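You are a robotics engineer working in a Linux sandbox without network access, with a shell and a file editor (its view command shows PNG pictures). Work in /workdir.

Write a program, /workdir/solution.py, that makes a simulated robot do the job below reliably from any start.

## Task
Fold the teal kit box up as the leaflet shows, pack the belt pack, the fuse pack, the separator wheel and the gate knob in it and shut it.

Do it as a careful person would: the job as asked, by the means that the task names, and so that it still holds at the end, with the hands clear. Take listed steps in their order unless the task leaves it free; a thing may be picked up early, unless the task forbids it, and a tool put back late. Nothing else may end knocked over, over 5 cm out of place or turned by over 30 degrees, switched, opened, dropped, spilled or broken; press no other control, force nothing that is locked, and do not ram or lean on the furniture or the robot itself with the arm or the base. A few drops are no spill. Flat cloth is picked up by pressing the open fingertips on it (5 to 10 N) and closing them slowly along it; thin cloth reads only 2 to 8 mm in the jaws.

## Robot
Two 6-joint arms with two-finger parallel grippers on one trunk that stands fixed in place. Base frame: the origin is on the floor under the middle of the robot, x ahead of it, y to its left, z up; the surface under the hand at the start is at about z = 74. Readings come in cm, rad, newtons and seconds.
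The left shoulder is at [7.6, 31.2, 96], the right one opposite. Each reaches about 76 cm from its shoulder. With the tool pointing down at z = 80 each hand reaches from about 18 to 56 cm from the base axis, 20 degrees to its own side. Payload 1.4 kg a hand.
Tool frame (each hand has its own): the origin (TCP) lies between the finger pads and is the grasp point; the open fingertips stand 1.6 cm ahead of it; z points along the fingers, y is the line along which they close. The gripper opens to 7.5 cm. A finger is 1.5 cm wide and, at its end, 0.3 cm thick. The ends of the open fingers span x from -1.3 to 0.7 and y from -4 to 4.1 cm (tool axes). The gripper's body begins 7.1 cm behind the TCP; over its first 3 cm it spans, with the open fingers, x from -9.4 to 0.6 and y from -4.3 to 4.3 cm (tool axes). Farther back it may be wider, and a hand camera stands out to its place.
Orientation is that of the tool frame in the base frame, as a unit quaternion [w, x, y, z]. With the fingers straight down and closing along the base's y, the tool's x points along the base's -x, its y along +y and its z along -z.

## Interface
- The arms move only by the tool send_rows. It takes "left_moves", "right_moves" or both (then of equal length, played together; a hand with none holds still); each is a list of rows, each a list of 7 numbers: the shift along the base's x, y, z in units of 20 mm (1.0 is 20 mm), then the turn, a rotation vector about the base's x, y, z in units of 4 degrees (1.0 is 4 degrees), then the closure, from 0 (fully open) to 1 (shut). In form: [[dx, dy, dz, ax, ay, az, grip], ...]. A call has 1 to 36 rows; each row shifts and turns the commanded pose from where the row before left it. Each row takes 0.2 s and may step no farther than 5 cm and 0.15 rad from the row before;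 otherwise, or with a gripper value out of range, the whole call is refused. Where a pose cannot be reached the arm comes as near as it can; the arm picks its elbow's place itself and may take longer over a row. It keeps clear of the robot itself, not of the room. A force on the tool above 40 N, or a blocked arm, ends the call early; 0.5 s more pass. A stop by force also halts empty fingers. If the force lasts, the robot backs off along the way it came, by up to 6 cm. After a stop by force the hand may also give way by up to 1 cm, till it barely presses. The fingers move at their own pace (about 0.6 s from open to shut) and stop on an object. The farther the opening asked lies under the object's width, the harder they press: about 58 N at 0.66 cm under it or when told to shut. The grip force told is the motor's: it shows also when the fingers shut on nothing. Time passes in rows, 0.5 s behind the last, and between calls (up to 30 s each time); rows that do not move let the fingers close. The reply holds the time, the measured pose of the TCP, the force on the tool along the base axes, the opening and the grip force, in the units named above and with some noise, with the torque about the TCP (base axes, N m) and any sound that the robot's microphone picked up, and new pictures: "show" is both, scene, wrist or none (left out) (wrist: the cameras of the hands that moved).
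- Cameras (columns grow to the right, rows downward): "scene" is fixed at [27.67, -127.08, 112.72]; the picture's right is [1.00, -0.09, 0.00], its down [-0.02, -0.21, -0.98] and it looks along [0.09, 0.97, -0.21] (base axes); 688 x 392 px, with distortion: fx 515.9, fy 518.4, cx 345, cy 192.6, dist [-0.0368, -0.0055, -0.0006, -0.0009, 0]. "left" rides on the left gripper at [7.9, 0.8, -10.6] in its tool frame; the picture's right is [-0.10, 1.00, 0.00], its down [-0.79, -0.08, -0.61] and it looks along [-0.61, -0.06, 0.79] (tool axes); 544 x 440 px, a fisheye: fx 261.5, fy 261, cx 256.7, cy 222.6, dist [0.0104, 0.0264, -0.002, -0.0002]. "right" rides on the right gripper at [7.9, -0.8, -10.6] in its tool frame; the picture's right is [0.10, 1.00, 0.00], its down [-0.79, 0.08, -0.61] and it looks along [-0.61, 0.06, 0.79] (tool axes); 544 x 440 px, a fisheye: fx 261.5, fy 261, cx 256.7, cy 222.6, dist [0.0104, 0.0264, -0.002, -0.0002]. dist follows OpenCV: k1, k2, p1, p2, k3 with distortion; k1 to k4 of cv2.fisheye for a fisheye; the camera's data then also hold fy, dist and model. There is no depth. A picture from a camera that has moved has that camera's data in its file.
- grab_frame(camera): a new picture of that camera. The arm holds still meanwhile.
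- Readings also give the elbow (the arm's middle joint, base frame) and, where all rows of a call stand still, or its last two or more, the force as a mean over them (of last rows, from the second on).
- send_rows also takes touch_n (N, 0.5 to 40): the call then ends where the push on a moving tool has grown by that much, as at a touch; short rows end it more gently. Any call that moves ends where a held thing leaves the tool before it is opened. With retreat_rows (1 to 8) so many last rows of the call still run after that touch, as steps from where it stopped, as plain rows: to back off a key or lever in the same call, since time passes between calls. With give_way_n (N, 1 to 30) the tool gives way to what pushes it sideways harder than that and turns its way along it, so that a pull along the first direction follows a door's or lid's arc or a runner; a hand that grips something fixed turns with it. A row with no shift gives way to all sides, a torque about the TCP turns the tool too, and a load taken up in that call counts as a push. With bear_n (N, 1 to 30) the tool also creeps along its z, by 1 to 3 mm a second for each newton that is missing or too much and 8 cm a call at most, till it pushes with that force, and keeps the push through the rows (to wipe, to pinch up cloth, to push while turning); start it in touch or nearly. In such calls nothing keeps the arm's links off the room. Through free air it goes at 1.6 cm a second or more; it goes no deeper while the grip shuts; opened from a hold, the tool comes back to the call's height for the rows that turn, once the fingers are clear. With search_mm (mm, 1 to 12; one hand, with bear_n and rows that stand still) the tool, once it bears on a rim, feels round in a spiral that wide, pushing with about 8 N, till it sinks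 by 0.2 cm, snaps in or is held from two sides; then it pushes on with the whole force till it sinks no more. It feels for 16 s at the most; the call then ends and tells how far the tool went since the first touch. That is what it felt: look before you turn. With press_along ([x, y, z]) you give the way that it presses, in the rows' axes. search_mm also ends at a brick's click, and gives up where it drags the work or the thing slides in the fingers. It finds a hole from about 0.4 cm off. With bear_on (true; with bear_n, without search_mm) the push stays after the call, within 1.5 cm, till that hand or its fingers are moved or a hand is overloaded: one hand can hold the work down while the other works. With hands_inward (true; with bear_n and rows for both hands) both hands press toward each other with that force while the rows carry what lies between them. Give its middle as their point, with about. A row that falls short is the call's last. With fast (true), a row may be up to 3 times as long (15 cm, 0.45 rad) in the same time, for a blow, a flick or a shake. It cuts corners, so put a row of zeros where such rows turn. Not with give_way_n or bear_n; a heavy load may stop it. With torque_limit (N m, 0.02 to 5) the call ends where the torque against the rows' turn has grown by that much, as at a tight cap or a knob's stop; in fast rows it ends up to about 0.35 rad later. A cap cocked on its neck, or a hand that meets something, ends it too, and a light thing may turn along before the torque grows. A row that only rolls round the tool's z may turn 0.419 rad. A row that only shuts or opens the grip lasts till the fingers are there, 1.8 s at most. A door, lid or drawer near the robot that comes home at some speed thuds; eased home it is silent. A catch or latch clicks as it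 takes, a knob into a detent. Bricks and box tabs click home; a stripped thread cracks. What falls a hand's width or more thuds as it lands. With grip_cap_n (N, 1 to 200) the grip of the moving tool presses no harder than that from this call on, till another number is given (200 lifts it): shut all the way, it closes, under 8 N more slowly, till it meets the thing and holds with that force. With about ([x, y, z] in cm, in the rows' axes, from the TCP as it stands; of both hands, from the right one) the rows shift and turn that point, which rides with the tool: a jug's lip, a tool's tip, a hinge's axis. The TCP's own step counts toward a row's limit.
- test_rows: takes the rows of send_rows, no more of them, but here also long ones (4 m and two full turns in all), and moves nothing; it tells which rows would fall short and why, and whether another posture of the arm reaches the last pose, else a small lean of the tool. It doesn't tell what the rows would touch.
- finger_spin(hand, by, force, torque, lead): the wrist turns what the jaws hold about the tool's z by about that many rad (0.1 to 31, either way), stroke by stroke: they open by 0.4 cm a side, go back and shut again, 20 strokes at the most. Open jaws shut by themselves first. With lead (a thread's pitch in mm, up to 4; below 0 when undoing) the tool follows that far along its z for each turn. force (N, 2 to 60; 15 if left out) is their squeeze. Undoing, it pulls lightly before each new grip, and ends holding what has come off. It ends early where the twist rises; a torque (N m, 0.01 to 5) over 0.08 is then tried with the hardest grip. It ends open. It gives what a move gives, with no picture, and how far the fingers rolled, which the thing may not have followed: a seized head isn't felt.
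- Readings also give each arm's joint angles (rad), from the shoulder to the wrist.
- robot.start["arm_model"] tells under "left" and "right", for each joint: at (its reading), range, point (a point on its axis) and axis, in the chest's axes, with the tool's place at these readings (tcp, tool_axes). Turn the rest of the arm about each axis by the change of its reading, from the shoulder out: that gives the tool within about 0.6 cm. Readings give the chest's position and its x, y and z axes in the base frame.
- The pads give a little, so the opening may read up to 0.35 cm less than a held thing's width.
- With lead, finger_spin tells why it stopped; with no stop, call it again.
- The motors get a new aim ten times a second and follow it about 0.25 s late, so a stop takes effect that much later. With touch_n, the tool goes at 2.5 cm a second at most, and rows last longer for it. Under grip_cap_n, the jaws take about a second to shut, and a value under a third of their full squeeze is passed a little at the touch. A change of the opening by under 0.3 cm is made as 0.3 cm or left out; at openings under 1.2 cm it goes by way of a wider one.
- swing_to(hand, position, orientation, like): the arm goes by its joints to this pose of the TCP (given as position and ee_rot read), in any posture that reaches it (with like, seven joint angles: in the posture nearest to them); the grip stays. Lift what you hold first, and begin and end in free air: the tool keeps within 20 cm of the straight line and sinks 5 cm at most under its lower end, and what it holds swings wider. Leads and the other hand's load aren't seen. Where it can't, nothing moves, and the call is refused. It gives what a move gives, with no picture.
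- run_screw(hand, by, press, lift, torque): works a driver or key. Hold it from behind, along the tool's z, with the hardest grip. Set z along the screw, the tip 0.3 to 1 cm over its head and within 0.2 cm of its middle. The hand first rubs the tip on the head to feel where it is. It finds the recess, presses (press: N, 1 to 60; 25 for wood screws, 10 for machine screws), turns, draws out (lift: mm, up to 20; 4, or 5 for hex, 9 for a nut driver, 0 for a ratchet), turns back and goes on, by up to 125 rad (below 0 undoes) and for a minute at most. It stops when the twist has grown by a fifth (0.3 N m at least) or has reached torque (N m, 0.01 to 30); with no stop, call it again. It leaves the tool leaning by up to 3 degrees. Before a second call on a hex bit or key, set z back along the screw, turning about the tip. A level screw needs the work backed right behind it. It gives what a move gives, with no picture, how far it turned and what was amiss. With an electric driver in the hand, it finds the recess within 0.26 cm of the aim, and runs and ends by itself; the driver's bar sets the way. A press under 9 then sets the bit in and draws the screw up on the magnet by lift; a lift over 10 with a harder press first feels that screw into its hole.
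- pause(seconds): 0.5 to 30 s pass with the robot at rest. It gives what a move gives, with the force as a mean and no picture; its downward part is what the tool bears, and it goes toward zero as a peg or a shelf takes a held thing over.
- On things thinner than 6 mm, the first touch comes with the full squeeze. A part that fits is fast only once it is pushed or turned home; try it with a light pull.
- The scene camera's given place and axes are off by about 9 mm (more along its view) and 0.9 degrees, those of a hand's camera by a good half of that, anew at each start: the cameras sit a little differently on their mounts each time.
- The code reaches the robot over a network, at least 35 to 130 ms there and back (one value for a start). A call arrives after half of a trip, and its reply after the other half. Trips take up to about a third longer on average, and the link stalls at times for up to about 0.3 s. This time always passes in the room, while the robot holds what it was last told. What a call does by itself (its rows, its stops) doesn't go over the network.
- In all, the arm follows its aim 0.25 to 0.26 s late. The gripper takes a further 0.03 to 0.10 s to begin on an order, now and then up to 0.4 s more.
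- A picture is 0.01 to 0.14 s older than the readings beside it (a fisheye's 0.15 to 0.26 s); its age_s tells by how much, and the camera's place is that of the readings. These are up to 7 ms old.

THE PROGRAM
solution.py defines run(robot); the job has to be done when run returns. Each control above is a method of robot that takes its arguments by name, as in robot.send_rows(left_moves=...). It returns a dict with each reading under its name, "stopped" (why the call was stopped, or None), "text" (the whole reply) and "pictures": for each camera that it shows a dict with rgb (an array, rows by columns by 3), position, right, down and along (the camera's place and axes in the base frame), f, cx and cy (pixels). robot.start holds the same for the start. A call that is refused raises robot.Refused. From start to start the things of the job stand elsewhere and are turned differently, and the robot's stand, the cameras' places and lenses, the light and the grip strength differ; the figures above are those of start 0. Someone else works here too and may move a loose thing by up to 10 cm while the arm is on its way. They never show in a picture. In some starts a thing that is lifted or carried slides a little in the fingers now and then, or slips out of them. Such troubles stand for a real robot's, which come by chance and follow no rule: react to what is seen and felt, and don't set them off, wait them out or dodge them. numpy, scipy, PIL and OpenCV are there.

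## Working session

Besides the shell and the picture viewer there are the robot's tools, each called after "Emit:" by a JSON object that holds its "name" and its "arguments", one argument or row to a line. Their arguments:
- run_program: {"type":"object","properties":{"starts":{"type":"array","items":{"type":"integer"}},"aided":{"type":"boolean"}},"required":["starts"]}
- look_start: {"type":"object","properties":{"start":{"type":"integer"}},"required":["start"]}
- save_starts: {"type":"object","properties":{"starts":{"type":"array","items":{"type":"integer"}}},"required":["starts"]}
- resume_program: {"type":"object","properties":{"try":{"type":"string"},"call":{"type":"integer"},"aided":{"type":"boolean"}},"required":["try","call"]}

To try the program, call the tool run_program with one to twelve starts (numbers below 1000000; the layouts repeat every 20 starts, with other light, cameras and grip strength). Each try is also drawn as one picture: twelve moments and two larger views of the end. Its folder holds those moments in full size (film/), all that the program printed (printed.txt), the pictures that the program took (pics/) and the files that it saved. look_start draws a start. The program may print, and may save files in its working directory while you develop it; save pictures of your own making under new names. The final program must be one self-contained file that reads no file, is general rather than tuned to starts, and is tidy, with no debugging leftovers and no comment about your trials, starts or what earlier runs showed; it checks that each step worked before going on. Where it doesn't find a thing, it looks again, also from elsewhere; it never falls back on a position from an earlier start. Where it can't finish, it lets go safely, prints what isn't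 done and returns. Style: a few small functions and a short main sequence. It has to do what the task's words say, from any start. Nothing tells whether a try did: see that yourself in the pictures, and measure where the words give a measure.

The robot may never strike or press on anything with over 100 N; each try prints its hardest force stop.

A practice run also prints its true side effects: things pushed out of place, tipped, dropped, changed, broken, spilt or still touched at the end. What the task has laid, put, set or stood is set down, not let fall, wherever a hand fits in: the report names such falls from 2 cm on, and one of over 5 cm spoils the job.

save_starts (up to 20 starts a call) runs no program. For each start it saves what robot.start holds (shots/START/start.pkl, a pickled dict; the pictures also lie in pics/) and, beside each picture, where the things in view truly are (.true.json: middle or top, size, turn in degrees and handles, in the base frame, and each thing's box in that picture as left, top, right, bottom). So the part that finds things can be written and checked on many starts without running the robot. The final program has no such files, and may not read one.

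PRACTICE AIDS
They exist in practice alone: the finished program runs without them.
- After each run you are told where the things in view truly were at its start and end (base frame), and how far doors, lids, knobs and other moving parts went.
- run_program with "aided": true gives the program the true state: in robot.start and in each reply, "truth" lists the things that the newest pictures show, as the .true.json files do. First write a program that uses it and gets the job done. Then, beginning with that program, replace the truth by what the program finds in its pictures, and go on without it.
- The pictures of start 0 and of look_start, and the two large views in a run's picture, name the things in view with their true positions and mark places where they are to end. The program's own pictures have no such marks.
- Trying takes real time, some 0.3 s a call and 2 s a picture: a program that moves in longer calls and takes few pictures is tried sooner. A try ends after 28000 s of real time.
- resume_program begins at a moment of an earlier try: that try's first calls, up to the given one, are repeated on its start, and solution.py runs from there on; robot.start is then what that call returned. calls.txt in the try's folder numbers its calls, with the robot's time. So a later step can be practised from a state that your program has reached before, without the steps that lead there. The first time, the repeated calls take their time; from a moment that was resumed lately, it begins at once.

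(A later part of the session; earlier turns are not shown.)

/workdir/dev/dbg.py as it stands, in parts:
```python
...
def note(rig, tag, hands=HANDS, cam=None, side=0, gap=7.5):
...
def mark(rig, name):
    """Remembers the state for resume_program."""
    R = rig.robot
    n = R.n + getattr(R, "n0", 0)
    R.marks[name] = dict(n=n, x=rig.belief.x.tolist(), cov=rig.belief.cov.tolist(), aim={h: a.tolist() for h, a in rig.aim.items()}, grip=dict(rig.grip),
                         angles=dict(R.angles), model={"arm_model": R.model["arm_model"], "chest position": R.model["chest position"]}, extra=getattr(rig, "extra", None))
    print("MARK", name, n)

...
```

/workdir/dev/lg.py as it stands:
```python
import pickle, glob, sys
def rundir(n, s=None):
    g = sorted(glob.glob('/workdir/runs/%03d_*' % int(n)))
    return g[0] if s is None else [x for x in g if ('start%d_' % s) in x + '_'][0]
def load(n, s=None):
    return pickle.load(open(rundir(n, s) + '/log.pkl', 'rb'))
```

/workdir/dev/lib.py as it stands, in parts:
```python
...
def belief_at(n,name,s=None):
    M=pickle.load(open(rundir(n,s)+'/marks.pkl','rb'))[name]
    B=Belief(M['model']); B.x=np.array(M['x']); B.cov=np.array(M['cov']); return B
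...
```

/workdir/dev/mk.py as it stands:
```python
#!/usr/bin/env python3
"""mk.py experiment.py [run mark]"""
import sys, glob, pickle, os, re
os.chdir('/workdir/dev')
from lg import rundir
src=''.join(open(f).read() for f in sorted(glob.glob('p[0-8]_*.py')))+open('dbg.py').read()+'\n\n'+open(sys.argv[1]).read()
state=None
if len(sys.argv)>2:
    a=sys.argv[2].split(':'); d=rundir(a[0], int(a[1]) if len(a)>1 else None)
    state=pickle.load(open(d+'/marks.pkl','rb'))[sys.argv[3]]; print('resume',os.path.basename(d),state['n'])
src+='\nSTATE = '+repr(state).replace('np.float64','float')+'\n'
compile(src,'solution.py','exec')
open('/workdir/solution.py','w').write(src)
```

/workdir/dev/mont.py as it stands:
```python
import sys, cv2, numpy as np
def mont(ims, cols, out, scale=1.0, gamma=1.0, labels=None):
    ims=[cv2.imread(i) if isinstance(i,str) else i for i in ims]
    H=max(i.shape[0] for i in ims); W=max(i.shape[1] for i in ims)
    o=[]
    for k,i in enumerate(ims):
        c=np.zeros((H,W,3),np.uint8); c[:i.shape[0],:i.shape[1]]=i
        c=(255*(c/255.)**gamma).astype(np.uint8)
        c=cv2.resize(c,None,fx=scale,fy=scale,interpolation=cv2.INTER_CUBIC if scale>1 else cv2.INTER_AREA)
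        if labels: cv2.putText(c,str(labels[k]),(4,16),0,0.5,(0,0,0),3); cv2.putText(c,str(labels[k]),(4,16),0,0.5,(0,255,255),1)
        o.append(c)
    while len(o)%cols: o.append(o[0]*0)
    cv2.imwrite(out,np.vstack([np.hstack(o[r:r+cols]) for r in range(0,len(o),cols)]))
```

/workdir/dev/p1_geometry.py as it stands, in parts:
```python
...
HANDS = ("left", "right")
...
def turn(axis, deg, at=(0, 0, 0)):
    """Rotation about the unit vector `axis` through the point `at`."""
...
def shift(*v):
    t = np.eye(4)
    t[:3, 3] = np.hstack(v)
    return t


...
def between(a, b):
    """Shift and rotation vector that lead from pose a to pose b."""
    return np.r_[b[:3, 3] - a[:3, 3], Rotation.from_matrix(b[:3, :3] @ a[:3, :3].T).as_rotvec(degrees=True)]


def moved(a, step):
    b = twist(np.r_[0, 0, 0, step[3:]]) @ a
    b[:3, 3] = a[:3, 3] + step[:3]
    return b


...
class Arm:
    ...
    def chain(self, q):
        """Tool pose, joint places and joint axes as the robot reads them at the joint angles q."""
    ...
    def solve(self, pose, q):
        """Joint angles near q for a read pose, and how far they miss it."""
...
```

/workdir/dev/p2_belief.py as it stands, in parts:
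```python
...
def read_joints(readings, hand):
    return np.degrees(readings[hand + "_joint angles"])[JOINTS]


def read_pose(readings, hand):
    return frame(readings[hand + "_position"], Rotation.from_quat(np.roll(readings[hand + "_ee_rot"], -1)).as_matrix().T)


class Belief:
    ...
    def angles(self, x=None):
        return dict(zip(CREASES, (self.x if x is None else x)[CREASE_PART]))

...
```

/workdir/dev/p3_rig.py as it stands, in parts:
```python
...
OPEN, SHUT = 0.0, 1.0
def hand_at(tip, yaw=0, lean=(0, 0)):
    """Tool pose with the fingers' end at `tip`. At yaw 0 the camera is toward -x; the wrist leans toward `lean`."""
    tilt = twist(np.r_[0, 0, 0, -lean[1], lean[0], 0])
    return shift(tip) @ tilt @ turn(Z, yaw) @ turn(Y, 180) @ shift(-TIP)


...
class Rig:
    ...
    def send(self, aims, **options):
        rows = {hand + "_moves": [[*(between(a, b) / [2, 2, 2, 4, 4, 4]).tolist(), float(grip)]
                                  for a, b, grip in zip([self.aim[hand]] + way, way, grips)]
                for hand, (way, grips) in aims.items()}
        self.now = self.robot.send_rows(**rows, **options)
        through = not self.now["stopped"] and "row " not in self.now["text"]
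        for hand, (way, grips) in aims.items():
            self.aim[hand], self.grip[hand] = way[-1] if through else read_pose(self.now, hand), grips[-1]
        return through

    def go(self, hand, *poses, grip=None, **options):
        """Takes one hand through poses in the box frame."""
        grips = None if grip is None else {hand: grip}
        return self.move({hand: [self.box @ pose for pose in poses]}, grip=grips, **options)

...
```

Emit:
{"name": "resume_program", "arguments": {
  "try": "015_start2",
  "call": 81,
  "aided": true
}}

```text
start 2: the program ran to its end; ended at 117 s after 29 calls; force stops 1, the hardest at 40 N; side effects: kit box is still touched; picture: runs/016_start2/film.png
truly, at the start (base frame, cm): teal kit box middle [35.8, -1.5, 74.1], turned -3.0 degrees; belt pack middle [41.7, 39.2, 74.9], turned 58.0 degrees; teal kit box inside top [35.8, -1.3, 74.3], turned -3.0 degrees; fuse pack middle [33.6, 51.9, 74.8], turned 39.0 degrees; separator wheel middle [38.2, -34.1, 74.9], turned 90.0 degrees; gate knob middle [55.0, -11.4, 75.0], turned -49.0 degrees; teal kit box lid middle [37.1, 19.8, 74.1], turned to 0.0 degrees (shut 90.0, open 0.0); teal kit box lid flap middle [37.7, 29.7, 74.1], turned to 0.0 degrees (shut 90.0, open 0.0); teal kit box right lid wing middle [48.4, 19.4, 74.1], turned to 0.0 degrees (shut 90.0, open 0.0); teal kit box left lid wing middle [25.8, 20.8, 74.1], turned to 0.0 degrees (shut 90.0, open 0.0); teal kit box back wall middle [36.5, 9.4, 74.1], turned to -0.0 degrees (shut 90.0, open 0.0); teal kit box left front ear middle [22.8, -11.5, 74.1], turned to -0.0 degrees (shut 90.0, open 0.0); teal kit box left side middle [23.4, -0.8, 74.1], turned to 0.0 degrees (shut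 90.0, open 0.0); teal kit box right back ear middle [48.8, 8.5, 74.1], turned to 0.0 degrees (shut 90.0, open 0.0); teal kit box left back ear middle [24.1, 10.0, 74.1], turned to 0.0 degrees (shut 90.0, open 0.0); teal kit box front wall middle [35.2, -12.4, 74.1], turned to -0.0 degrees (shut 90.0, open 0.0)
truly, at the end (base frame, cm): teal kit box middle [34.2, -1.5, 74.1], turned -7.0 degrees; teal kit box inside top [34.2, -1.4, 74.3], turned -7.0 degrees; fuse pack middle [33.6, 51.9, 74.8], turned 39.0 degrees; separator wheel middle [38.2, -34.1, 74.9], turned 90.0 degrees; gate knob middle [55.0, -11.4, 75.0], turned -49.0 degrees; teal kit box right side middle [45.7, -2.9, 76.1], turned to 45.7 degrees (shut 90.0, open 0.0); teal kit box back wall middle [35.4, 9.3, 74.2], turned to 0.3 degrees (shut 90.0, open 0.0); teal kit box right front ear middle [44.5, -13.6, 76.1], turned to -1.2 degrees (shut 90.0, open 0.0); teal kit box front wall middle [32.9, -12.4, 74.2], turned to 0.2 degrees (shut 90.0, open 0.0); teal kit box left back ear middle [23.1, 10.6, 74.2], turned to 0.2 degrees (shut 90.0, open 0.0); teal kit box left side middle [21.9, -0.1, 74.2], turned to 0.1 degrees (shut 90.0, open 0.0); teal kit box right back ear middle [47.0, 7.8, 76.1], turned to -1.2 degrees (shut 90.0, open 0.0); teal kit box wall top middle [32.6, -15.4, 74.2], turned to -0.0 degrees (shut 90.0, open 0.0); teal kit box lid middle [36.7, 19.7, 74.2], turned to -0.3 degrees (shut 90.0, open 0.0); teal kit box inner wall middle [32.2, -18.5, 74.2], turned to -0.0 degrees (shut 90.0, open 0.0); teal kit box left lid wing middle [25.4, 21.3, 74.2], turned to 0.0 degrees (shut 90.0, open 0.0)
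truly, parts that move: teal kit box lid turns from 90 (shut) to 0 (open) degrees: 0 at the start, -0.3 to 0 on the way, -0.3 at the end; teal kit box lid flap turns from 90 (shut) to 0 (open) degrees: 0 at the start, 0 to 0 on the way, -0 at the end; teal kit box right lid wing turns from 90 (shut) to 0 (open) degrees: 0 at the start, 0 to 0.1 on the way, 0.1 at the end; teal kit box left lid wing turns from 90 (shut) to 0 (open) degrees: 0 at the start, 0 to 0 on the way, 0 at the end; teal kit box back wall turns from 90 (shut) to 0 (open) degrees: -0 at the start, -0 to 0.3 on the way, 0.3 at the end; teal kit box left front ear turns from 90 (shut) to 0 (open) degrees: -0 at the start, -0 to -0 on the way, 0 at the end; teal kit box left side turns from 90 (shut) to 0 (open) degrees: 0 at the start, 0 to 0.1 on the way, 0.1 at the end; teal kit box right back ear turns from 90 (shut) to 0 (open) degrees: 0 at the start, -6.1 to 0.2 on the way, -1.2 at the end
 84 free       r [11.6  -3.33  3.87] off [-1.43 -0.28 -0.13] F [-3. -2.  0.] | fasi=62 ([34.2, -0.9, 74.1], -6.0, 0)
 86 110        r [ 8.11 -3.23  3.71] off [-0.56 -0.21 -0.14] F [7. 2. 1.] | fasi=100 ([34.2, -1.0, 74.1], -6.0, 0)
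 88 130        r [ 7.04 -3.13  3.17] off [-0.35 -0.13 -0.09] F [7. 1. 0.] | fasi=119 ([34.2, -1.1, 74.1], -6.0, 0)
 90 150        r [ 6.29 -3.11  2.36] off [-0.1  -0.1   0.11] F [7. 1. 6.] | fabaea=-2 fafrea=-2 fasi=136 ([34.2, -1.1, 74.1], -6.0, 0)
 92 165        r [ 6.49 -2.87  1.85] off [0.64 0.14 0.53] F [ 6. -1.  9.] | fabaea=-5 fafrea=-5 fasi=137 ([34.2, -1.1, 74.1], -6.0, 0)
 94 180        r [ 7.05 -2.38  1.11] off [1.48 0.61 0.82] F [ 5. -3. 12.] | fabaea=-6 fafrea=-6 fasi=137 ([34.2, -1.1, 74.1], -6.0, 0)
 96 free       r [10.38 -3.45  6.48] off [-1.68 -0.42 -0.52] F [ 0.  0. -2.] | fabaea=-1 fafrea=-1 fasi=77 ([34.2, -1.3, 74.1], -7.0, 0)
MARK over 97
 99 back 60    r [10.13 -3.18  3.48] off [-1.77 -0.11  0.09] F [-6. -2.  1.] | fabaea=-1 fafrea=-1 fasi=62 ([34.2, -1.4, 74.1], -7.0, 0)
101 free       r [ 6.4  -3.56  3.33] off [-1.98 -0.52 -0.42] F [ 5.  3. -1.] | fabaea=-1 fafrea=-1 fasi=62 ([34.2, -1.4, 74.1], -7.0, 0)
103 back 40    r [10.96 -3.23  2.43] off [-1.96 -0.16 -0.03] F [-6. -3.  2.] | fabaea=-1 fafrea=-1 fasi=42 ([34.2, -1.4, 74.1], -7.0, 0)
105 free       r [ 6.24 -3.5   3.27] off [-2.14 -0.45 -0.47] F [ 5.  3. -2.] | fabaea=-1 fafrea=-1 fasi=61 ([34.2, -1.5, 74.1], -7.0, 0)
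107 back 20    r [11.45 -3.18  1.26] off [-2.08 -0.11  0.05] F [-5. -2.  3.] | fabaea=-1 fafrea=-1 fasi=21 ([34.2, -1.5, 74.1], -7.0, 0)
109 free       r [ 6.18 -3.46  3.3 ] off [-2.21 -0.41 -0.44] F [ 5.  3. -2.] | fabaea=-1 fafrea=-1 fasi=46 ([34.2, -1.5, 74.1], -7.0, 0)
```

```bash
cd /workdir/dev; cat > e11.py <<'E'
def crease_frame(at, out):
    return shift(*at, 0) @ turn(Z, out)

def pinch(rig, hand, name, C, L, yaw, lean, cap=16, press=1.3, top=30, speed=1):
    """C: x outward. yaw: +-90 in C."""
    H = lambda x, z, l=4: hand_at((x, 0, z), yaw, (l, lean))
    mid = L + .9 - 3.75
    rig.go(hand, C @ H(mid, 6), C @ H(mid, 1.5), grip=OPEN)
    rig.go(hand, C @ H(mid, -.3), C @ H(mid - 1.4, -.3), C @ H(mid - 1.2, -press), speed=5)
    rig.go(hand, C @ H(mid - 1.2, -press), grip=SHUT, grip_cap_n=cap)
    def st(tag):
        rig.robot.grab_frame(camera=hand)
        print("  %s %s t %.1f w %.2f gf %.0f F %s a %.1f" % (name, tag, rig.now["time_s"], rig.now[hand + "_grip_width"], rig.now[hand + "_finger_force"], np.round((rig.box @ C)[:3, :3].T @ rig.now[hand + "_force"]), rig.robot.angles[name]))
    st("shut")
    a = rig.now[hand + "_grip_width"] + .3 - L
    R = lambda r, z: C @ shift(0, 0, z) @ turn(-Y, r, (-a, 0, 0)) @ H(mid - 1.2, 0)
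    rig.go(hand, *[R(r, -press + r / 100) for r in np.arange(2, top + 1, 2)], speed=speed); st("rolled")
    rig.go(hand, R(top, .5), grip=OPEN, grip_cap_n=200)
    rig.go(hand, C @ H(mid, 7)); st("free")

def main(rig):
    pinch(rig, "right", "far side", crease_frame((9.65, -3), 0), 5.5, 90, -15)
    pinch(rig, "right", "near side", crease_frame((-9.65, -3), 180), 5.5, -90, 15)
    rig.go("right", hand_at((0, -20, 12), 45, (0, -15)))
    pinch(rig, "left", "far wing", crease_frame((9.24, 23), 0), 4.62, -90, 10)
    pinch(rig, "left", "near wing", crease_frame((-9.24, 23), 180), 4.62, 90, 0)
    pinch(rig, "left", "flap", crease_frame((0, 28.96), 90), 4.59, -90, 0)
    mark(rig, "set")
    rig.go("right", hand_at((0, 0, 12), 0, (0, -25)), hand_at((0, 16, 3), 0, (0, -30)))
    rig.go("right", hand_at((0, 16, -1), 0, (0, -30)), speed=4)
    C = crease_frame((0, 28.96), 90)
    S = lambda x, z: C @ hand_at((x, 0, z), -90, (25, 0))
    def at(a, r=3.5): return S(r * np.cos(np.radians(a)) + .4 * np.sin(np.radians(a)), r * np.sin(np.radians(a)) - .3 * np.cos(np.radians(a)))
    N = lambda t: note(rig, t, ["left"], cam="left")
    rig.go("left", S(6, 6), S(6, .2), grip=SHUT)
    rig.go("left", S(3, .4), at(30, 3), at(50, 3), at(70), at(90), at(110), speed=5); N("110")
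    for a in (130, 150, 165, 180, 195):
        rig.go("left", at(a), speed=4); N("%d" % a)
    rig.go("left", at(150), at(120), at(90), at(60), at(30), speed=5); N("free")
    rig.robot.pause(seconds=3); N("3 s")
    rig.go("left", at(60), at(90), at(120), at(150), at(180), at(195), speed=5); N("again")
    rig.robot.pause(seconds=30)
    rig.go("left", at(150), at(120), at(90), at(60), at(30), speed=5); N("free")
    rig.robot.pause(seconds=3); N("3 s")
    rig.robot.pause(seconds=20); N("23 s")
E
./mk.py e11.py 14 clear
```

```text
resume 014_start2 37
```

Emit:
{"name": "resume_program", "arguments": {
  "try": "014_start2",
  "call": 37,
  "aided": true
}}

```text
start 2: the program ran to its end; ended at 219 s after 74 calls; force stops 4, the hardest at 49 N; side effects: kit box back is still touched; picture: runs/017_start2/film.png
truly, at the start (base frame, cm): teal kit box middle [35.8, -1.5, 74.1], turned -3.0 degrees; belt pack middle [41.7, 39.2, 74.9], turned 58.0 degrees; teal kit box inside top [35.8, -1.3, 74.3], turned -3.0 degrees; fuse pack middle [33.6, 51.9, 74.8], turned 39.0 degrees; separator wheel middle [38.2, -34.1, 74.9], turned 90.0 degrees; gate knob middle [55.0, -11.4, 75.0], turned -49.0 degrees; teal kit box lid middle [37.1, 19.8, 74.1], turned to 0.0 degrees (shut 90.0, open 0.0); teal kit box lid flap middle [37.7, 29.7, 74.1], turned to 0.0 degrees (shut 90.0, open 0.0); teal kit box right lid wing middle [48.4, 19.4, 74.1], turned to 0.0 degrees (shut 90.0, open 0.0); teal kit box left lid wing middle [25.8, 20.8, 74.1], turned to 0.0 degrees (shut 90.0, open 0.0); teal kit box back wall middle [36.5, 9.4, 74.1], turned to -0.0 degrees (shut 90.0, open 0.0); teal kit box left front ear middle [22.8, -11.5, 74.1],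 turned to -0.0 degrees (shut 90.0, open 0.0); teal kit box left side middle [23.4, -0.8, 74.1], turned to 0.0 degrees (shut 90.0, open 0.0); teal kit box right back ear middle [48.8, 8.5, 74.1], turned to 0.0 degrees (shut 90.0, open 0.0); teal kit box left back ear middle [24.1, 10.0, 74.1], turned to 0.0 degrees (shut 90.0, open 0.0); teal kit box front wall middle [35.2, -12.4, 74.1], turned to -0.0 degrees (shut 90.0, open 0.0)
truly, at the end (base frame, cm): teal kit box middle [34.9, -1.1, 74.1], turned -5.0 degrees; belt pack middle [41.7, 39.2, 74.9], turned 58.0 degrees; teal kit box inside top [34.9, -0.9, 74.3], turned -5.0 degrees; fuse pack middle [33.6, 51.9, 74.8], turned 39.0 degrees; separator wheel middle [38.2, -34.1, 74.9], turned 90.0 degrees; gate knob middle [55.0, -11.4, 75.0], turned -49.0 degrees; teal kit box lid flap middle [37.6, 27.2, 76.4], turned to 103.7 degrees (shut 90.0, open 0.0); teal kit box back wall middle [36.0, 9.8, 74.1], turned to -0.0 degrees (shut 90.0, open 0.0); teal kit box lid middle [36.9, 20.1, 74.1], turned to 0.1 degrees (shut 90.0, open 0.0); teal kit box right back ear middle [48.3, 8.4, 74.6], turned to 0.0 degrees (shut 90.0, open 0.0); teal kit box right lid wing middle [48.2, 19.4, 74.4], turned to 6.1 degrees (shut 90.0, open 0.0); teal kit box left back ear middle [23.6, 10.8, 74.2], turned to 0.1 degrees (shut 90.0, open 0.0); teal kit box left lid wing middle [25.7, 21.6, 74.2], turned to 0.9 degrees (shut 90.0, open 0.0); teal kit box right side middle [47.2, -2.3, 74.6], turned to 8.4 degrees (shut 90.0, open 0.0); teal kit box left side middle [22.6, 0.1, 74.2], turned to 0.1 degrees (shut 90.0, open 0.0); teal kit box front wall middle [33.9, -12.0, 74.2], turned to 0.0 degrees (shut 90.0, open 0.0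)
truly, parts that move: teal kit box lid turns from 90 (shut) to 0 (open) degrees: 0 at the start, -0.1 to 0.1 on the way, 0.1 at the end; teal kit box lid flap turns from 90 (shut) to 0 (open) degrees: 0 at the start, 0 to 172 on the way, 103.7 at the end; teal kit box right lid wing turns from 90 (shut) to 0 (open) degrees: 0 at the start, 0 to 6.1 on the way, 6.1 at the end; teal kit box left lid wing turns from 90 (shut) to 0 (open) degrees: 0 at the start, 0 to 3.8 on the way, 0.9 at the end; teal kit box back wall turns from 90 (shut) to 0 (open) degrees: -0 at the start, -0.1 to 0.1 on the way, -0 at the end; teal kit box left front ear turns from 90 (shut) to 0 (open) degrees: -0 at the start, -0 to 0.1 on the way, 0.1 at the end; teal kit box left side turns from 90 (shut) to 0 (open) degrees: 0 at the start, 0 to 0.1 on the way, 0.1 at the end; teal kit box right back ear turns from 90 (shut) to 0 (open) degrees: 0 at the start, 0 to 0.1 on the way, 0 at the end
 measured one ['stopped in row 2 (left hand): the force on the tool passed its limit at 49 N (the readings are from after the stop); the commanded pose is now the measured one']
  near wing shut t 106.6 w 6.89 gf 0 F [0. 1. 6.] a 0.6
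   ! 33 stopped in row 12 (left hand): the force on the tool passed its limit at 46 N (the readings are from after the stop); the commanded pose is now the measured one ['stopped in row 12 (left hand): the force on the tool passed its limit at 46 N (the readings are from after the stop); the commanded pose is now the measured one']
  near wing rolled t 110.3 w 5.31 gf 6 F [0. 3. 6.] a 3.8
  near wing free t 113.7 w 7.46 gf 0 F [-3.  2. -1.] a 1.0
  flap shut t 125.2 w 7.18 gf 14 F [ 2. -3. 23.] a 0.2
  flap rolled t 129.8 w 3.61 gf 0 F [1. 0. 1.] a 9.7
  flap free t 133.0 w 7.46 gf 0 F [-0.  1. -3.] a 9.7
MARK set 83
 87 110        l [-0.56 29.71  3.13] off [-0.57  1.58 -0.25] F [ 2.  5. -0.] | fl=84 fawi=6 newi=1 fasi=8 ([34.9, -1.3, 74.1], -6.0, 0)
 89 130        l [-0.49 28.52  2.74] off [-0.49  1.5  -0.13] F [-1.  5.  2.] | fl=107 fawi=6 newi=1 fasi=8 ([34.9, -1.3, 74.1], -6.0, 0)
 91 150        l [-0.58 27.37  2.08] off [-0.57  1.24  0.08] F [-1.  4.  5.] | fl=135 fawi=6 newi=1 fasi=8 ([34.9, -1.3, 74.1], -6.0, 0)
 93 165        l [-0.57 26.74  1.3 ] off [-0.57  1.05  0.11] F [-1.  3.  4.] | fl=155 fawi=6 newi=1 fasi=8 ([34.9, -1.3, 74.1], -6.0, 0)
 95 180        l [-0.56 26.45  0.55] off [-0.55  0.98  0.26] F [-1.  5.  8.] | fl=172 fawi=6 newi=1 fasi=8 ([34.9, -1.3, 74.1], -6.0, 0)
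 97 195        l [-0.66 26.39  0.38] off [-0.64  0.89  1.01] F [-1. 10. 25.] | fl=172 fawi=6 newi=1 fasi=8 ([34.9, -1.3, 74.1], -6.0, 0)
 99 free       l [-0.21 32.21  1.87] off [-0.2   0.01  0.38] F [-0. -0.  2.] | fl=95 fawi=6 newi=1 fasi=8 ([34.9, -1.3, 74.1], -6.0, 0)
101 3 s        l [-0.21 32.21  1.87] off [-0.2   0.01  0.38] F [-0. -0.  2.] | fl=95 fawi=6 newi=1 fasi=8 ([34.9, -1.3, 74.1], -6.0, 0)
103 again      l [-0.55 25.84  0.49] off [-0.53  0.33  1.12] F [ 0.  9. 24.] | fl=172 fawi=6 newi=1 fasi=8 ([34.9, -1.2, 74.1], -6.0, 0)
106 free       l [-0.25 32.    1.9 ] off [-0.24 -0.2   0.41] F [-4. -2.  1.] | fl=104 fawi=6 newi=1 fasi=8 ([34.9, -1.2, 74.1], -6.0, 0)
108 3 s        l [-0.25 32.    1.9 ] off [-0.24 -0.2   0.41] F [-4. -2.  1.] | fl=104 fawi=6 newi=1 fasi=8 ([34.9, -1.2, 74.1], -6.0, 0)
110 23 s       l [-0.25 32.    1.9 ] off [-0.24 -0.2   0.41] F [-4. -2.  1.] | fl=104 fawi=6 newi=1 fasi=8 ([34.9, -1.1, 74.1], -5.0, 0)
```

```bash
cd /workdir/dev; head -20 ../runs/017_start2/printed.txt | cut -c1-150; python3 -c "
from mont import mont
import glob, cv2
P='/workdir/runs/017_start2/pics/'
r=sorted(glob.glob(P+'*_right.png')+glob.glob(P+'*_left.png'))
print([x[-13:] for x in r])
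g=[r[i] for i in (2,3,5,6,8,9,11,12,14)]
mont(g,3,'/workdir/pics/a.png',.8,0.8,[x[-13:] for x in g])
"
```

```text
  far side shut t 53.3 w 5.56 gf 13 F [ 3. -1. 18.] a 1.1
  far side rolled t 57.1 w 5.08 gf 15 F [-5. -3. 22.] a 31.6
  far side free t 59.7 w 7.48 gf 0 F [-4. -2.  1.] a 7.8
   ! 10 None ["right hand out of reach, approached as far as the arm can: row 13 (row 13: the arm would meet the robot's body; short by 0.4 cm and 0.0
   ! 11 None ["right hand out of reach, approached as far as the arm can: row 1 (row 1: the arm would meet the robot's body; short by 0.9 cm and 0.0 r
   ! 12 None ["right hand out of reach, approached as far as the arm can: row 1 (row 1: the arm would meet the robot's body; short by 1.7 cm and 0.0 r
  near side shut t 65.5 w 5.67 gf 0 F [-1. -3. -2.] a 0.1
   ! 14 stopped in row 36 (right hand): the force on the tool passed its limit at 44 N (the readings are from after the stop); the commanded pose is n
  near side rolled t 74.5 w 0.00 gf 0 F [-1. -1.  5.] a 0.0
  near side free t 77.7 w 7.50 gf 0 F [-2. -3. -1.] a 0.1
  far wing shut t 92.6 w 6.11 gf 15 F [ 0.  1. 19.] a 0.2
  far wing rolled t 96.8 w 3.30 gf 0 F [-6. -1. 18.] a 6.0
  far wing free t 99.8 w 7.50 gf 0 F [-5. -0.  0.] a 6.0
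   ! 30 stopped in row 4 (left hand): the force on the tool passed its limit at 40 N (the readings are from after the stop); the commanded pose is now
   ! 31 stopped in row 2 (left hand): the force on the tool passed its limit at 49 N (the readings are from after the stop); the commanded pose is now
  near wing shut t 106.6 w 6.89 gf 0 F [0. 1. 6.] a 0.6
   ! 33 stopped in row 12 (left hand): the force on the tool passed its limit at 46 N (the readings are from after the stop); the commanded pose is no
  near wing rolled t 110.3 w 5.31 gf 6 F [0. 3. 6.] a 3.8
  near wing free t 113.7 w 7.46 gf 0 F [-3.  2. -1.] a 1.0
  flap shut t 125.2 w 7.18 gf 14 F [ 2. -3. 23.] a 0.2
['051_right.png', '053_right.png', '057_right.png', '062_right.png', '065_right.png', '068_right.png', '/076_left.png', '/078_left.png', '/082_left.png', '/087_left.png', '/090_left.png', '/093_left.png', '/099_left.png', '/101_left.png', '/105_left.png', '/111_left.png', '/113_left.png', '/115_left.png', '/117_left.png', '/120_left.png', '/122_left.png', '/124_left.png', '/127_left.png', '/129_left.png', '/133_left.png', '/135_left.png', '/138_left.png']
```

View /workdir/pics/a.png

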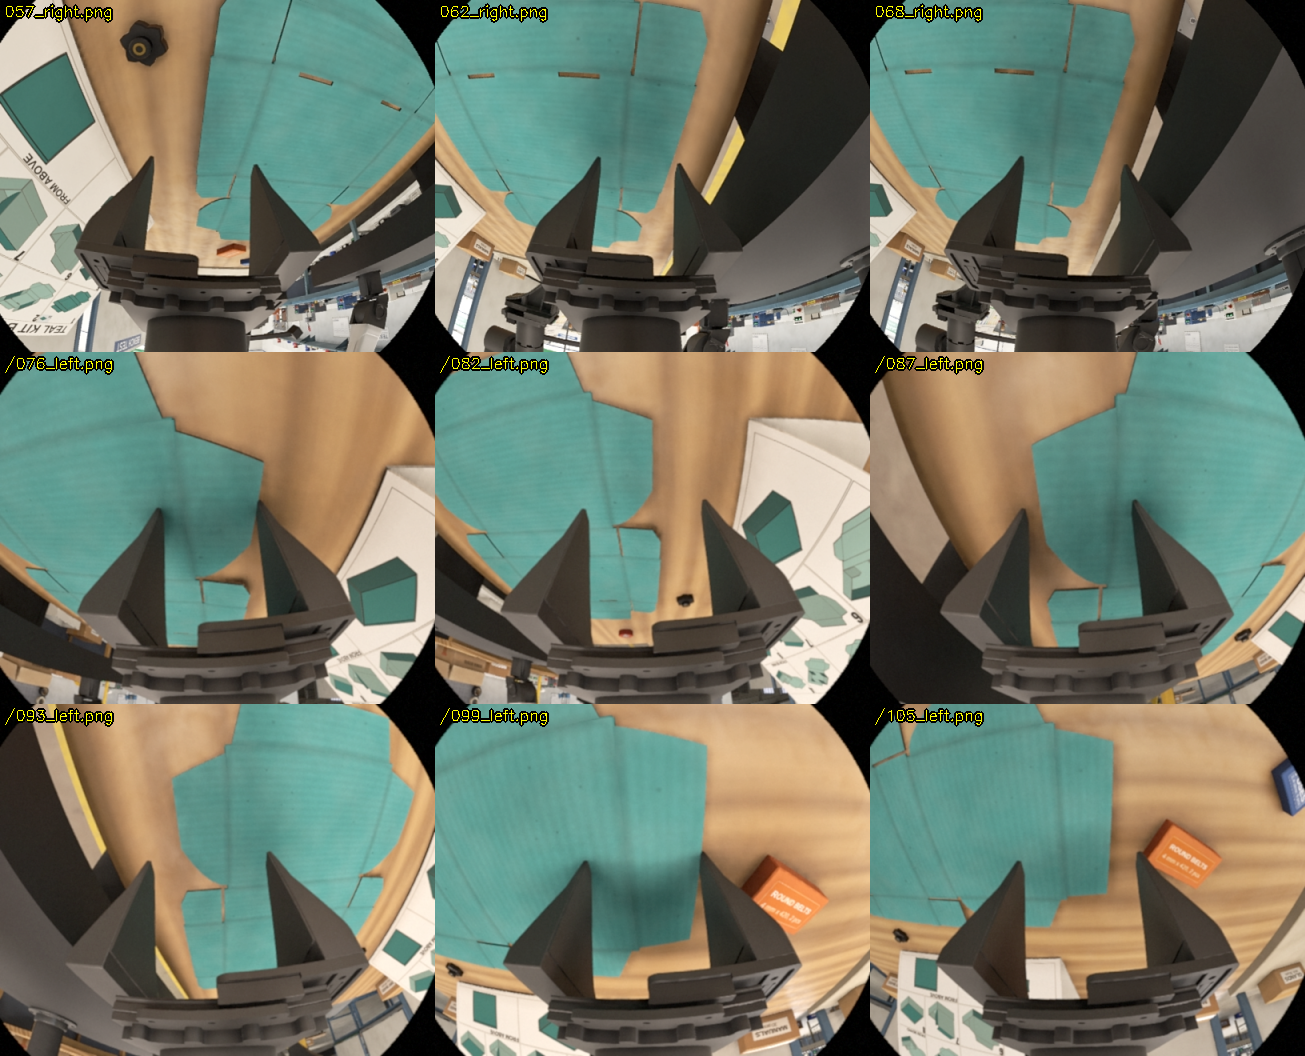

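```bash
cd /workdir/dev; cat > t6.py <<'E'
from lib import *
data={h:[] for h in HANDS}
def walk(L,aim,model):
    arms={h:Arm(model,h) for h in HANDS}; prev={h:None for h in HANDS}
    for name,kw,r in L[1:]:
        if name!='send_rows': continue
        cut=r['stopped'] or 'row ' in r['text']
        for h in HANDS:
            rows=kw.get(h+'_moves')
            if not rows: continue
            last=aim[h]
            for row in rows:
                last=aim[h]; aim[h]=moved(aim[h],np.array(row[:6])*[2,2,2,4,4,4])
            if cut: aim[h]=read_pose(r,h); continue
            q=read_joints(r,h); tool,pts,ax=arms[h].chain(q)
            J=np.vstack([np.radians(np.cross(ax,tool[:3,3]-pts).T),ax.T])
            dq=np.linalg.solve(J,between(read_pose(r,h),aim[h]))
            v=np.linalg.solve(J,between(last,aim[h]))
            tau=np.cross(ax,tool[:3,3]-pts)@r[h+'_force']/100+ax@r[h+'_ft_torque']
            data[h].append(np.r_[dq,tau,v,np.linalg.norm(between(tool,read_pose(r,h))[:3]),r[h+'_force'][2]])
L=load(5); walk(L,{h:read_pose(L[0][2],h) for h in HANDS},L[0][2])
for n,(m,k) in {9:(5,'down'),10:(5,'down'),12:(10,'up'),14:(5,'down'),15:(14,'clear'),16:(15,'over'),17:(14,'clear')}.items():
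    M=pickle.load(open(rundir(m)+'/marks.pkl','rb'))[k]
    walk(load(n),{h:np.array(a) for h,a in M['aim'].items()},M['model'])
im=np.full((600,1800,3),255,np.uint8)
for i,h in enumerate(HANDS):
    D=np.array(data[h]); print(h,len(D),'fk miss',D[:,18].mean())
    for j in range(6):
        A=np.c_[D[:,j],np.ones(len(D))]; c=np.linalg.lstsq(A,D[:,6+j],rcond=None)[0]
        free=(np.abs(D[:,19])<4.5)&(np.abs(D[:,12+j])>.3)
        print(j,'Kp',round(-np.degrees(c[0]),1),'off',round(c[1],2),'res',round(np.std(A@c-D[:,6+j]),3),'lag +',np.median(D[free&(D[:,12+j]>0),j]).round(2),'lag -',np.median(D[free&(D[:,12+j]<0),j]).round(2))
        sx,sy=np.abs(D[:,j]).max(),np.abs(D[:,6+j]).max()
        for d in D: cv2.circle(im,(int(300*j+150+140*d[j]/sx),int(300*i+150-140*d[6+j]/sy)),2,(255,0,0) if d[12+j]>0 else (0,0,255),-1)
        cv2.putText(im,'%.1f deg %.1f Nm'%(sx,sy),(300*j+150,300*i+15),0,.45,(0,0,0)); cv2.line(im,(300*j+150,300*i),(300*j+150,300*i+300),(200,200,200)); cv2.line(im,(300*j,300*i+150),(300*j+300,300*i+150),(200,200,200))
cv2.imwrite('/workdir/pics/a.png',im)
E
python3 t6.py 2>&1 | grep -v Warn
```

```text
left 43 fk miss 0.044737931468532506
0 Kp 128.7 off -0.33 res 0.728 lag + 0.05 lag - -0.19
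1 Kp 278.9 off 0.1 res 1.999 lag + 0.33 lag - -0.24
2 Kp 169.9 off -0.51 res 1.303 lag + 0.22 lag - -0.14
3 Kp 2.6 off 0.33 res 0.618 lag + 0.62 lag - -0.89
4 Kp 13.3 off -0.13 res 0.168 lag + 0.62 lag - -1.04
5 Kp 4.9 off 0.02 res 0.088 lag + 1.39 lag - -1.27
right 123 fk miss 0.05466067043679913
0 Kp 161.4 off -0.46 res 1.029 lag + 0.05 lag - -0.16
1 Kp 173.6 off -1.42 res 2.301 lag + 0.26 lag - -0.28
2 Kp 131.9 off -1.23 res 1.554 lag + -0.1 lag - -0.52
3 Kp 3.2 off -0.07 res 1.022 lag + 0.59 lag - -0.7
4 Kp 11.5 off 0.1 res 0.356 lag + 0.95 lag - -0.96
5 Kp 8.7 off 0.01 res 0.176 lag + 0.81 lag - -0.52
```

View /workdir/pics/a.png

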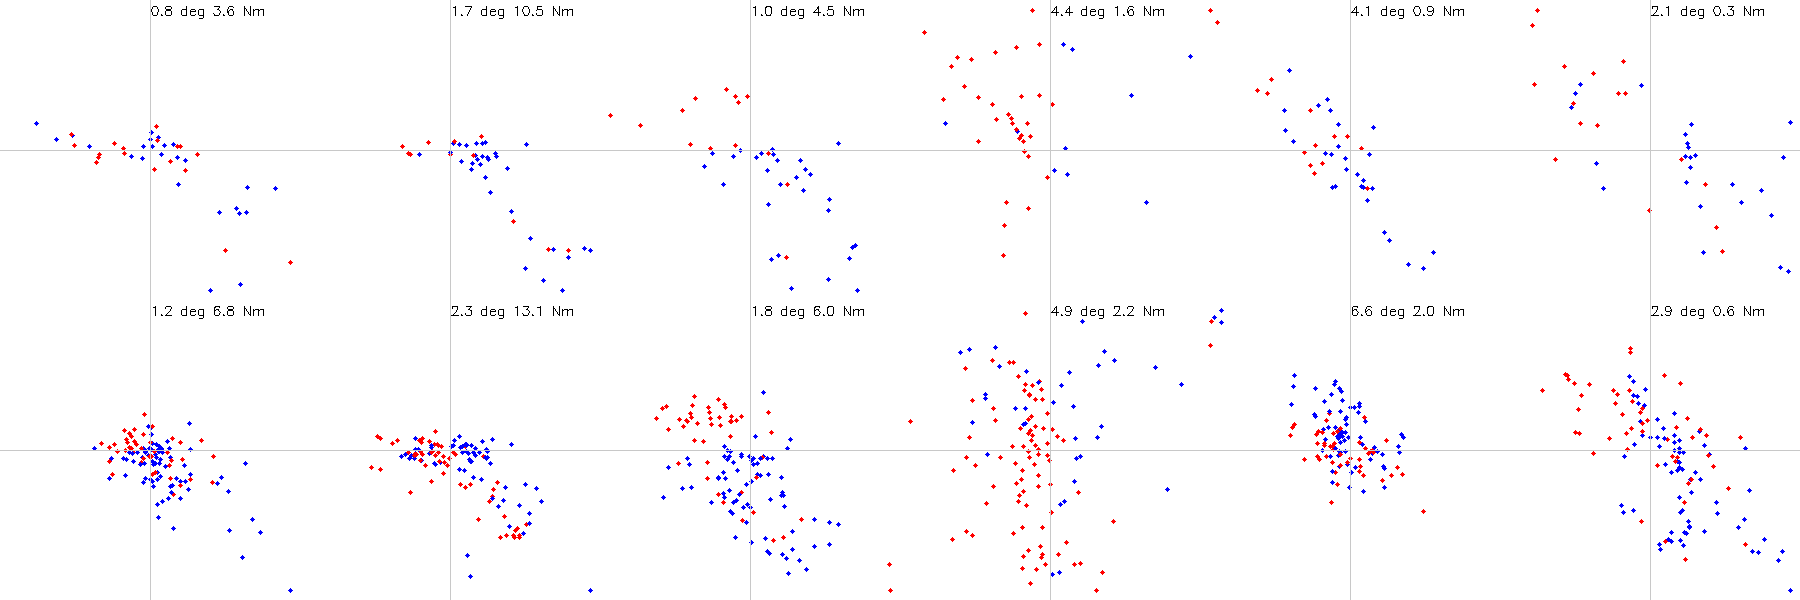

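```bash
cd /workdir/dev; python3 - <<'E' 2>&1 | grep -v Warn
s=open('t6.py').read()
s=s.replace("r[h+'_force'][2]])","r[h+'_force'][2],np.cross(ax,tool[:3,3]-pts)@r[h+'_force']/100,ax@r[h+'_ft_torque'],between(read_pose(r,h),aim[h]),r[h+'_force'],r[h+'_ft_torque']])")
s=s[:s.index('im=np.full')]
exec(s)
for h in HANDS:
    D=np.array(data[h])
    for j in range(6):
        A=np.c_[D[:,20+j],D[:,26+j],np.sign(D[:,12+j]),np.ones(len(D))]; c=np.linalg.lstsq(A,D[:,j],rcond=None)[0]
        print(h,j,c,'res',np.std(A@c-D[:,j]).round(2),'of',np.std(D[:,j]).round(2))
    for j in range(6):
        A=np.c_[D[:,38:44],np.ones(len(D))]; c=np.linalg.lstsq(A,D[:,32+j],rcond=None)[0]
        print(h,'cart',j,c*10,'res',np.std(A@c-D[:,32+j]).round(2),'of',np.std(D[:,32+j]).round(2))
D=np.array(data['right']); print(D[:30,np.r_[0:6,32:44]])
E
```

```text
left 0 [-0.19  0.82  0.03 -0.06] res 0.22 of 0.32
left 1 [-0.13 -0.63  0.12  0.15] res 0.3 of 0.57
left 2 [-0.12  0.16  0.12 -0.03] res 0.27 of 0.4
left 3 [-0.12  2.06  1.16 -0.26] res 1.27 of 1.61
left 4 [-3.03 -4.66  0.26 -0.51] res 0.58 of 1.37
left 5 [-4.32 -7.67  0.31  0.02] res 0.67 of 1.12
left cart 0 [ -0.13   0.36  -0.1   -5.9    0.8  -42.6    0.39] res 0.34 of 0.44
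left cart 1 [  0.16  -0.41   0.28 -14.03  -0.41  42.06  -0.98] res 0.33 of 0.45
left cart 2 [ -0.14   0.18  -0.49   3.87   2.46 -10.95  -1.13] res 0.18 of 0.47
left cart 3 [  0.36  -0.11   0.65 -50.99  -9.31  75.72  -3.93] res 0.96 of 1.15
left cart 4 [-0.66 -1.28 -0.   16.38 -3.51 60.04  0.27] res 1.0 of 1.22
left cart 5 [  0.83   0.29  -0.33  -1.82  -3.41 -99.68   0.97] res 0.54 of 0.92
right 0 [-0.12  0.08  0.01 -0.01] res 0.22 of 0.28
right 1 [-0.12  0.3   0.21 -0.13] res 0.45 of 0.66
right 2 [-0.16 -0.03  0.   -0.28] res 0.42 of 0.54
right 3 [-0.26 -0.89  0.55 -0.26] res 1.38 of 1.49
right 4 [-2.53 -3.3   0.38 -0.01] res 1.15 of 1.7
right 5 [-2.22 -3.52  0.15  0.25] res 0.72 of 0.97
right cart 0 [ -0.36   0.32  -0.62 -17.32   3.16  -4.87   2.53] res 0.68 of 0.77
right cart 1 [ 0.21 -0.92 -0.19 -3.71  2.26 -6.17  1.15] res 0.31 of 0.45
right cart 2 [  0.31  -0.95  -0.84   1.15   2.3  -15.4    1.82] res 0.35 of 0.66
right cart 3 [  0.57  -2.97  -0.89  -7.81  11.11 -41.09   3.46] res 1.13 of 1.49
right cart 4 [ 0.72 -1.64  1.25 51.45 -7.76 22.41 -4.17] res 1.74 of 1.91
right cart 5 [ -0.37  -0.18   0.04   1.64   5.62 -56.37  -1.05] res 0.58 of 0.71
[[ -0.16   0.25  -0.11  -0.62  -0.55  -1.52   0.32   0.02  -0.14   0.64  -0.35   1.36  -4.1   -0.3   -1.5   -0.03   0.08  -0.03]
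 [  0.1    0.49  -0.6   -0.09  -0.79  -1.46   0.29   0.36  -0.04   0.8   -0.27   1.58  -2.    -0.3    1.1   -0.09   0.04  -0.08]
 [ -0.07  -0.46   0.41  -1.28   0.51   1.95   0.41   0.04   0.17   0.26  -0.73  -2.     5.6    0.4    0.1    0.04   0.     0.05]
 [  0.08   0.03   0.24   0.68  -0.06  -1.44  -0.34  -0.13  -0.06   0.02   0.43   1.41  -4.7   -2.3    0.    -0.02  -0.01   0.  ]
 [ -0.2    0.7   -1.12   2.28  -1.12  -0.75  -0.54  -0.09  -0.13   0.28   1.82   0.68  -5.7   -1.7   -0.1   -0.02  -0.06  -0.03]
 [ -0.13   0.16   0.17  -0.86  -0.51  -0.41   0.22   0.12  -0.16   0.69  -0.46   0.31  -8.3   -1.9    0.8   -0.1    0.05  -0.04]
 [ -0.08   0.09   0.29  -0.72  -0.44  -0.32   0.11   0.1   -0.16   0.55  -0.29   0.27   1.2   -0.8    0.8   -0.08   0.06  -0.05]
 [  0.     0.32   0.18  -0.62  -0.43  -0.2    0.02   0.14  -0.31   0.45  -0.03   0.25  -0.8   -0.1    2.2   -0.08   0.04  -0.07]
 [  0.05   0.34   0.02  -0.51  -0.42  -0.14   0.02   0.19  -0.26   0.45  -0.03   0.25   0.    -0.7    2.3   -0.08   0.02  -0.05]
 [  0.01   0.2    0.08  -0.5   -0.49  -0.24   0.05   0.18  -0.16   0.55  -0.13   0.31  -2.8   -1.2    1.8   -0.06   0.05  -0.05]
 [  0.15   0.24   0.47  -1.12  -0.12  -0.1    0.05   0.2   -0.38   0.27  -0.37   0.26  -4.5   -1.3    5.9   -0.12   0.06  -0.02]
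 [  0.35  -0.31   1.12   1.07  -0.54   0.65  -1.17   0.03  -0.27  -0.26   2.23  -0.14   7.4    1.2    3.2   -0.03   0.08  -0.04]
 [  0.1   -0.5    0.16   0.38  -0.55   0.71  -0.24   0.19   0.37   0.46   0.56  -0.45   3.     1.2   -3.3   -0.02  -0.14   0.03]
 [  0.05  -0.57   0.4    0.35  -0.53   0.62  -0.31   0.1    0.31   0.39   0.65  -0.43   7.     3.1   -2.5   -0.02  -0.1    0.03]
 [  0.03  -0.55   0.26   0.08  -0.46   0.69  -0.14   0.14   0.36   0.48   0.29  -0.52   7.6    2.3   -2.     0.02  -0.05   0.05]
 [  0.02  -0.68   0.42  -0.48  -0.35   0.7    0.04   0.17   0.39   0.59  -0.23  -0.56   7.5    2.7   -2.3   -0.04   0.03   0.03]
 [ -0.06  -0.19  -0.26  -0.34  -0.34   0.63   0.24   0.19   0.29   0.61  -0.3   -0.58   6.1    2.5   -1.6   -0.07   0.05   0.02]
 [  0.05  -0.1   -0.33  -0.27  -0.22   0.8    0.19   0.24   0.24   0.47  -0.19  -0.63   6.5    2.1   -1.1   -0.01   0.     0.04]
 [ -0.06   0.54  -0.71   1.16  -0.44  -0.4   -0.23  -0.03  -0.14  -0.     0.91   0.38  -8.    -2.4    0.5   -0.02  -0.01  -0.07]
 [  0.16  -0.46   0.28   0.88   1.05   1.2   -0.36  -0.33   0.24  -1.18   0.45  -1.18  -0.8   -0.4   -2.1    0.06  -0.06   0.05]
 [ -0.14   0.42  -0.1   -0.93  -2.13  -0.57   0.2    0.22   0.17   2.05  -1.12   0.42   0.4    0.     1.4   -0.04   0.09  -0.05]
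 [ -0.01   0.42  -0.37  -0.26  -0.68  -0.35   0.15   0.08  -0.04   0.64  -0.52   0.27  -3.7    1.6    1.5   -0.08   0.12  -0.02]
 [  0.01   0.39  -0.25  -0.38  -0.57  -0.33   0.12   0.08  -0.09   0.53  -0.52   0.26  -5.2    1.     3.2   -0.12   0.1   -0.01]
 [ -0.06   0.67  -0.25  -0.86  -0.01  -0.33   0.2   -0.06  -0.44  -0.03  -0.71   0.12  -4.5   -1.2    5.6   -0.2    0.13  -0.02]
 [  0.67   0.78  -0.33  -1.22  -0.66   0.16   0.11   0.6   -0.3    0.67  -0.63   0.7    2.2   -8.5    6.7   -0.45   0.04  -0.04]
 [  1.19   0.65  -0.22  -1.22  -0.45   0.6   -0.07   0.98  -0.26   0.52  -0.28   0.96   2.6  -15.5   11.1   -0.7    0.03   0.11]
 [  0.79   0.89  -0.34  -0.75  -0.91   1.    -0.25   0.77  -0.24   0.96   0.76   0.56   1.7  -11.9   11.4   -0.52   0.11   0.17]
 [  0.87   0.92  -0.54   0.49  -0.81   1.12  -0.57   0.78  -0.28   0.66   1.93   0.62  -0.8   -8.5    9.    -0.39  -0.02   0.1 ]
 [  0.02   0.25  -0.8    0.82  -0.82   0.56   0.01   0.17   0.3    0.72   0.9    0.06  -4.9    0.     0.9   -0.03  -0.08   0.02]
 [  0.02  -0.25  -0.34   0.5   -0.73   0.61   0.     0.16   0.51   0.72   0.55   0.     5.4   -0.6   -3.    -0.07  -0.07  -0.01]]
```

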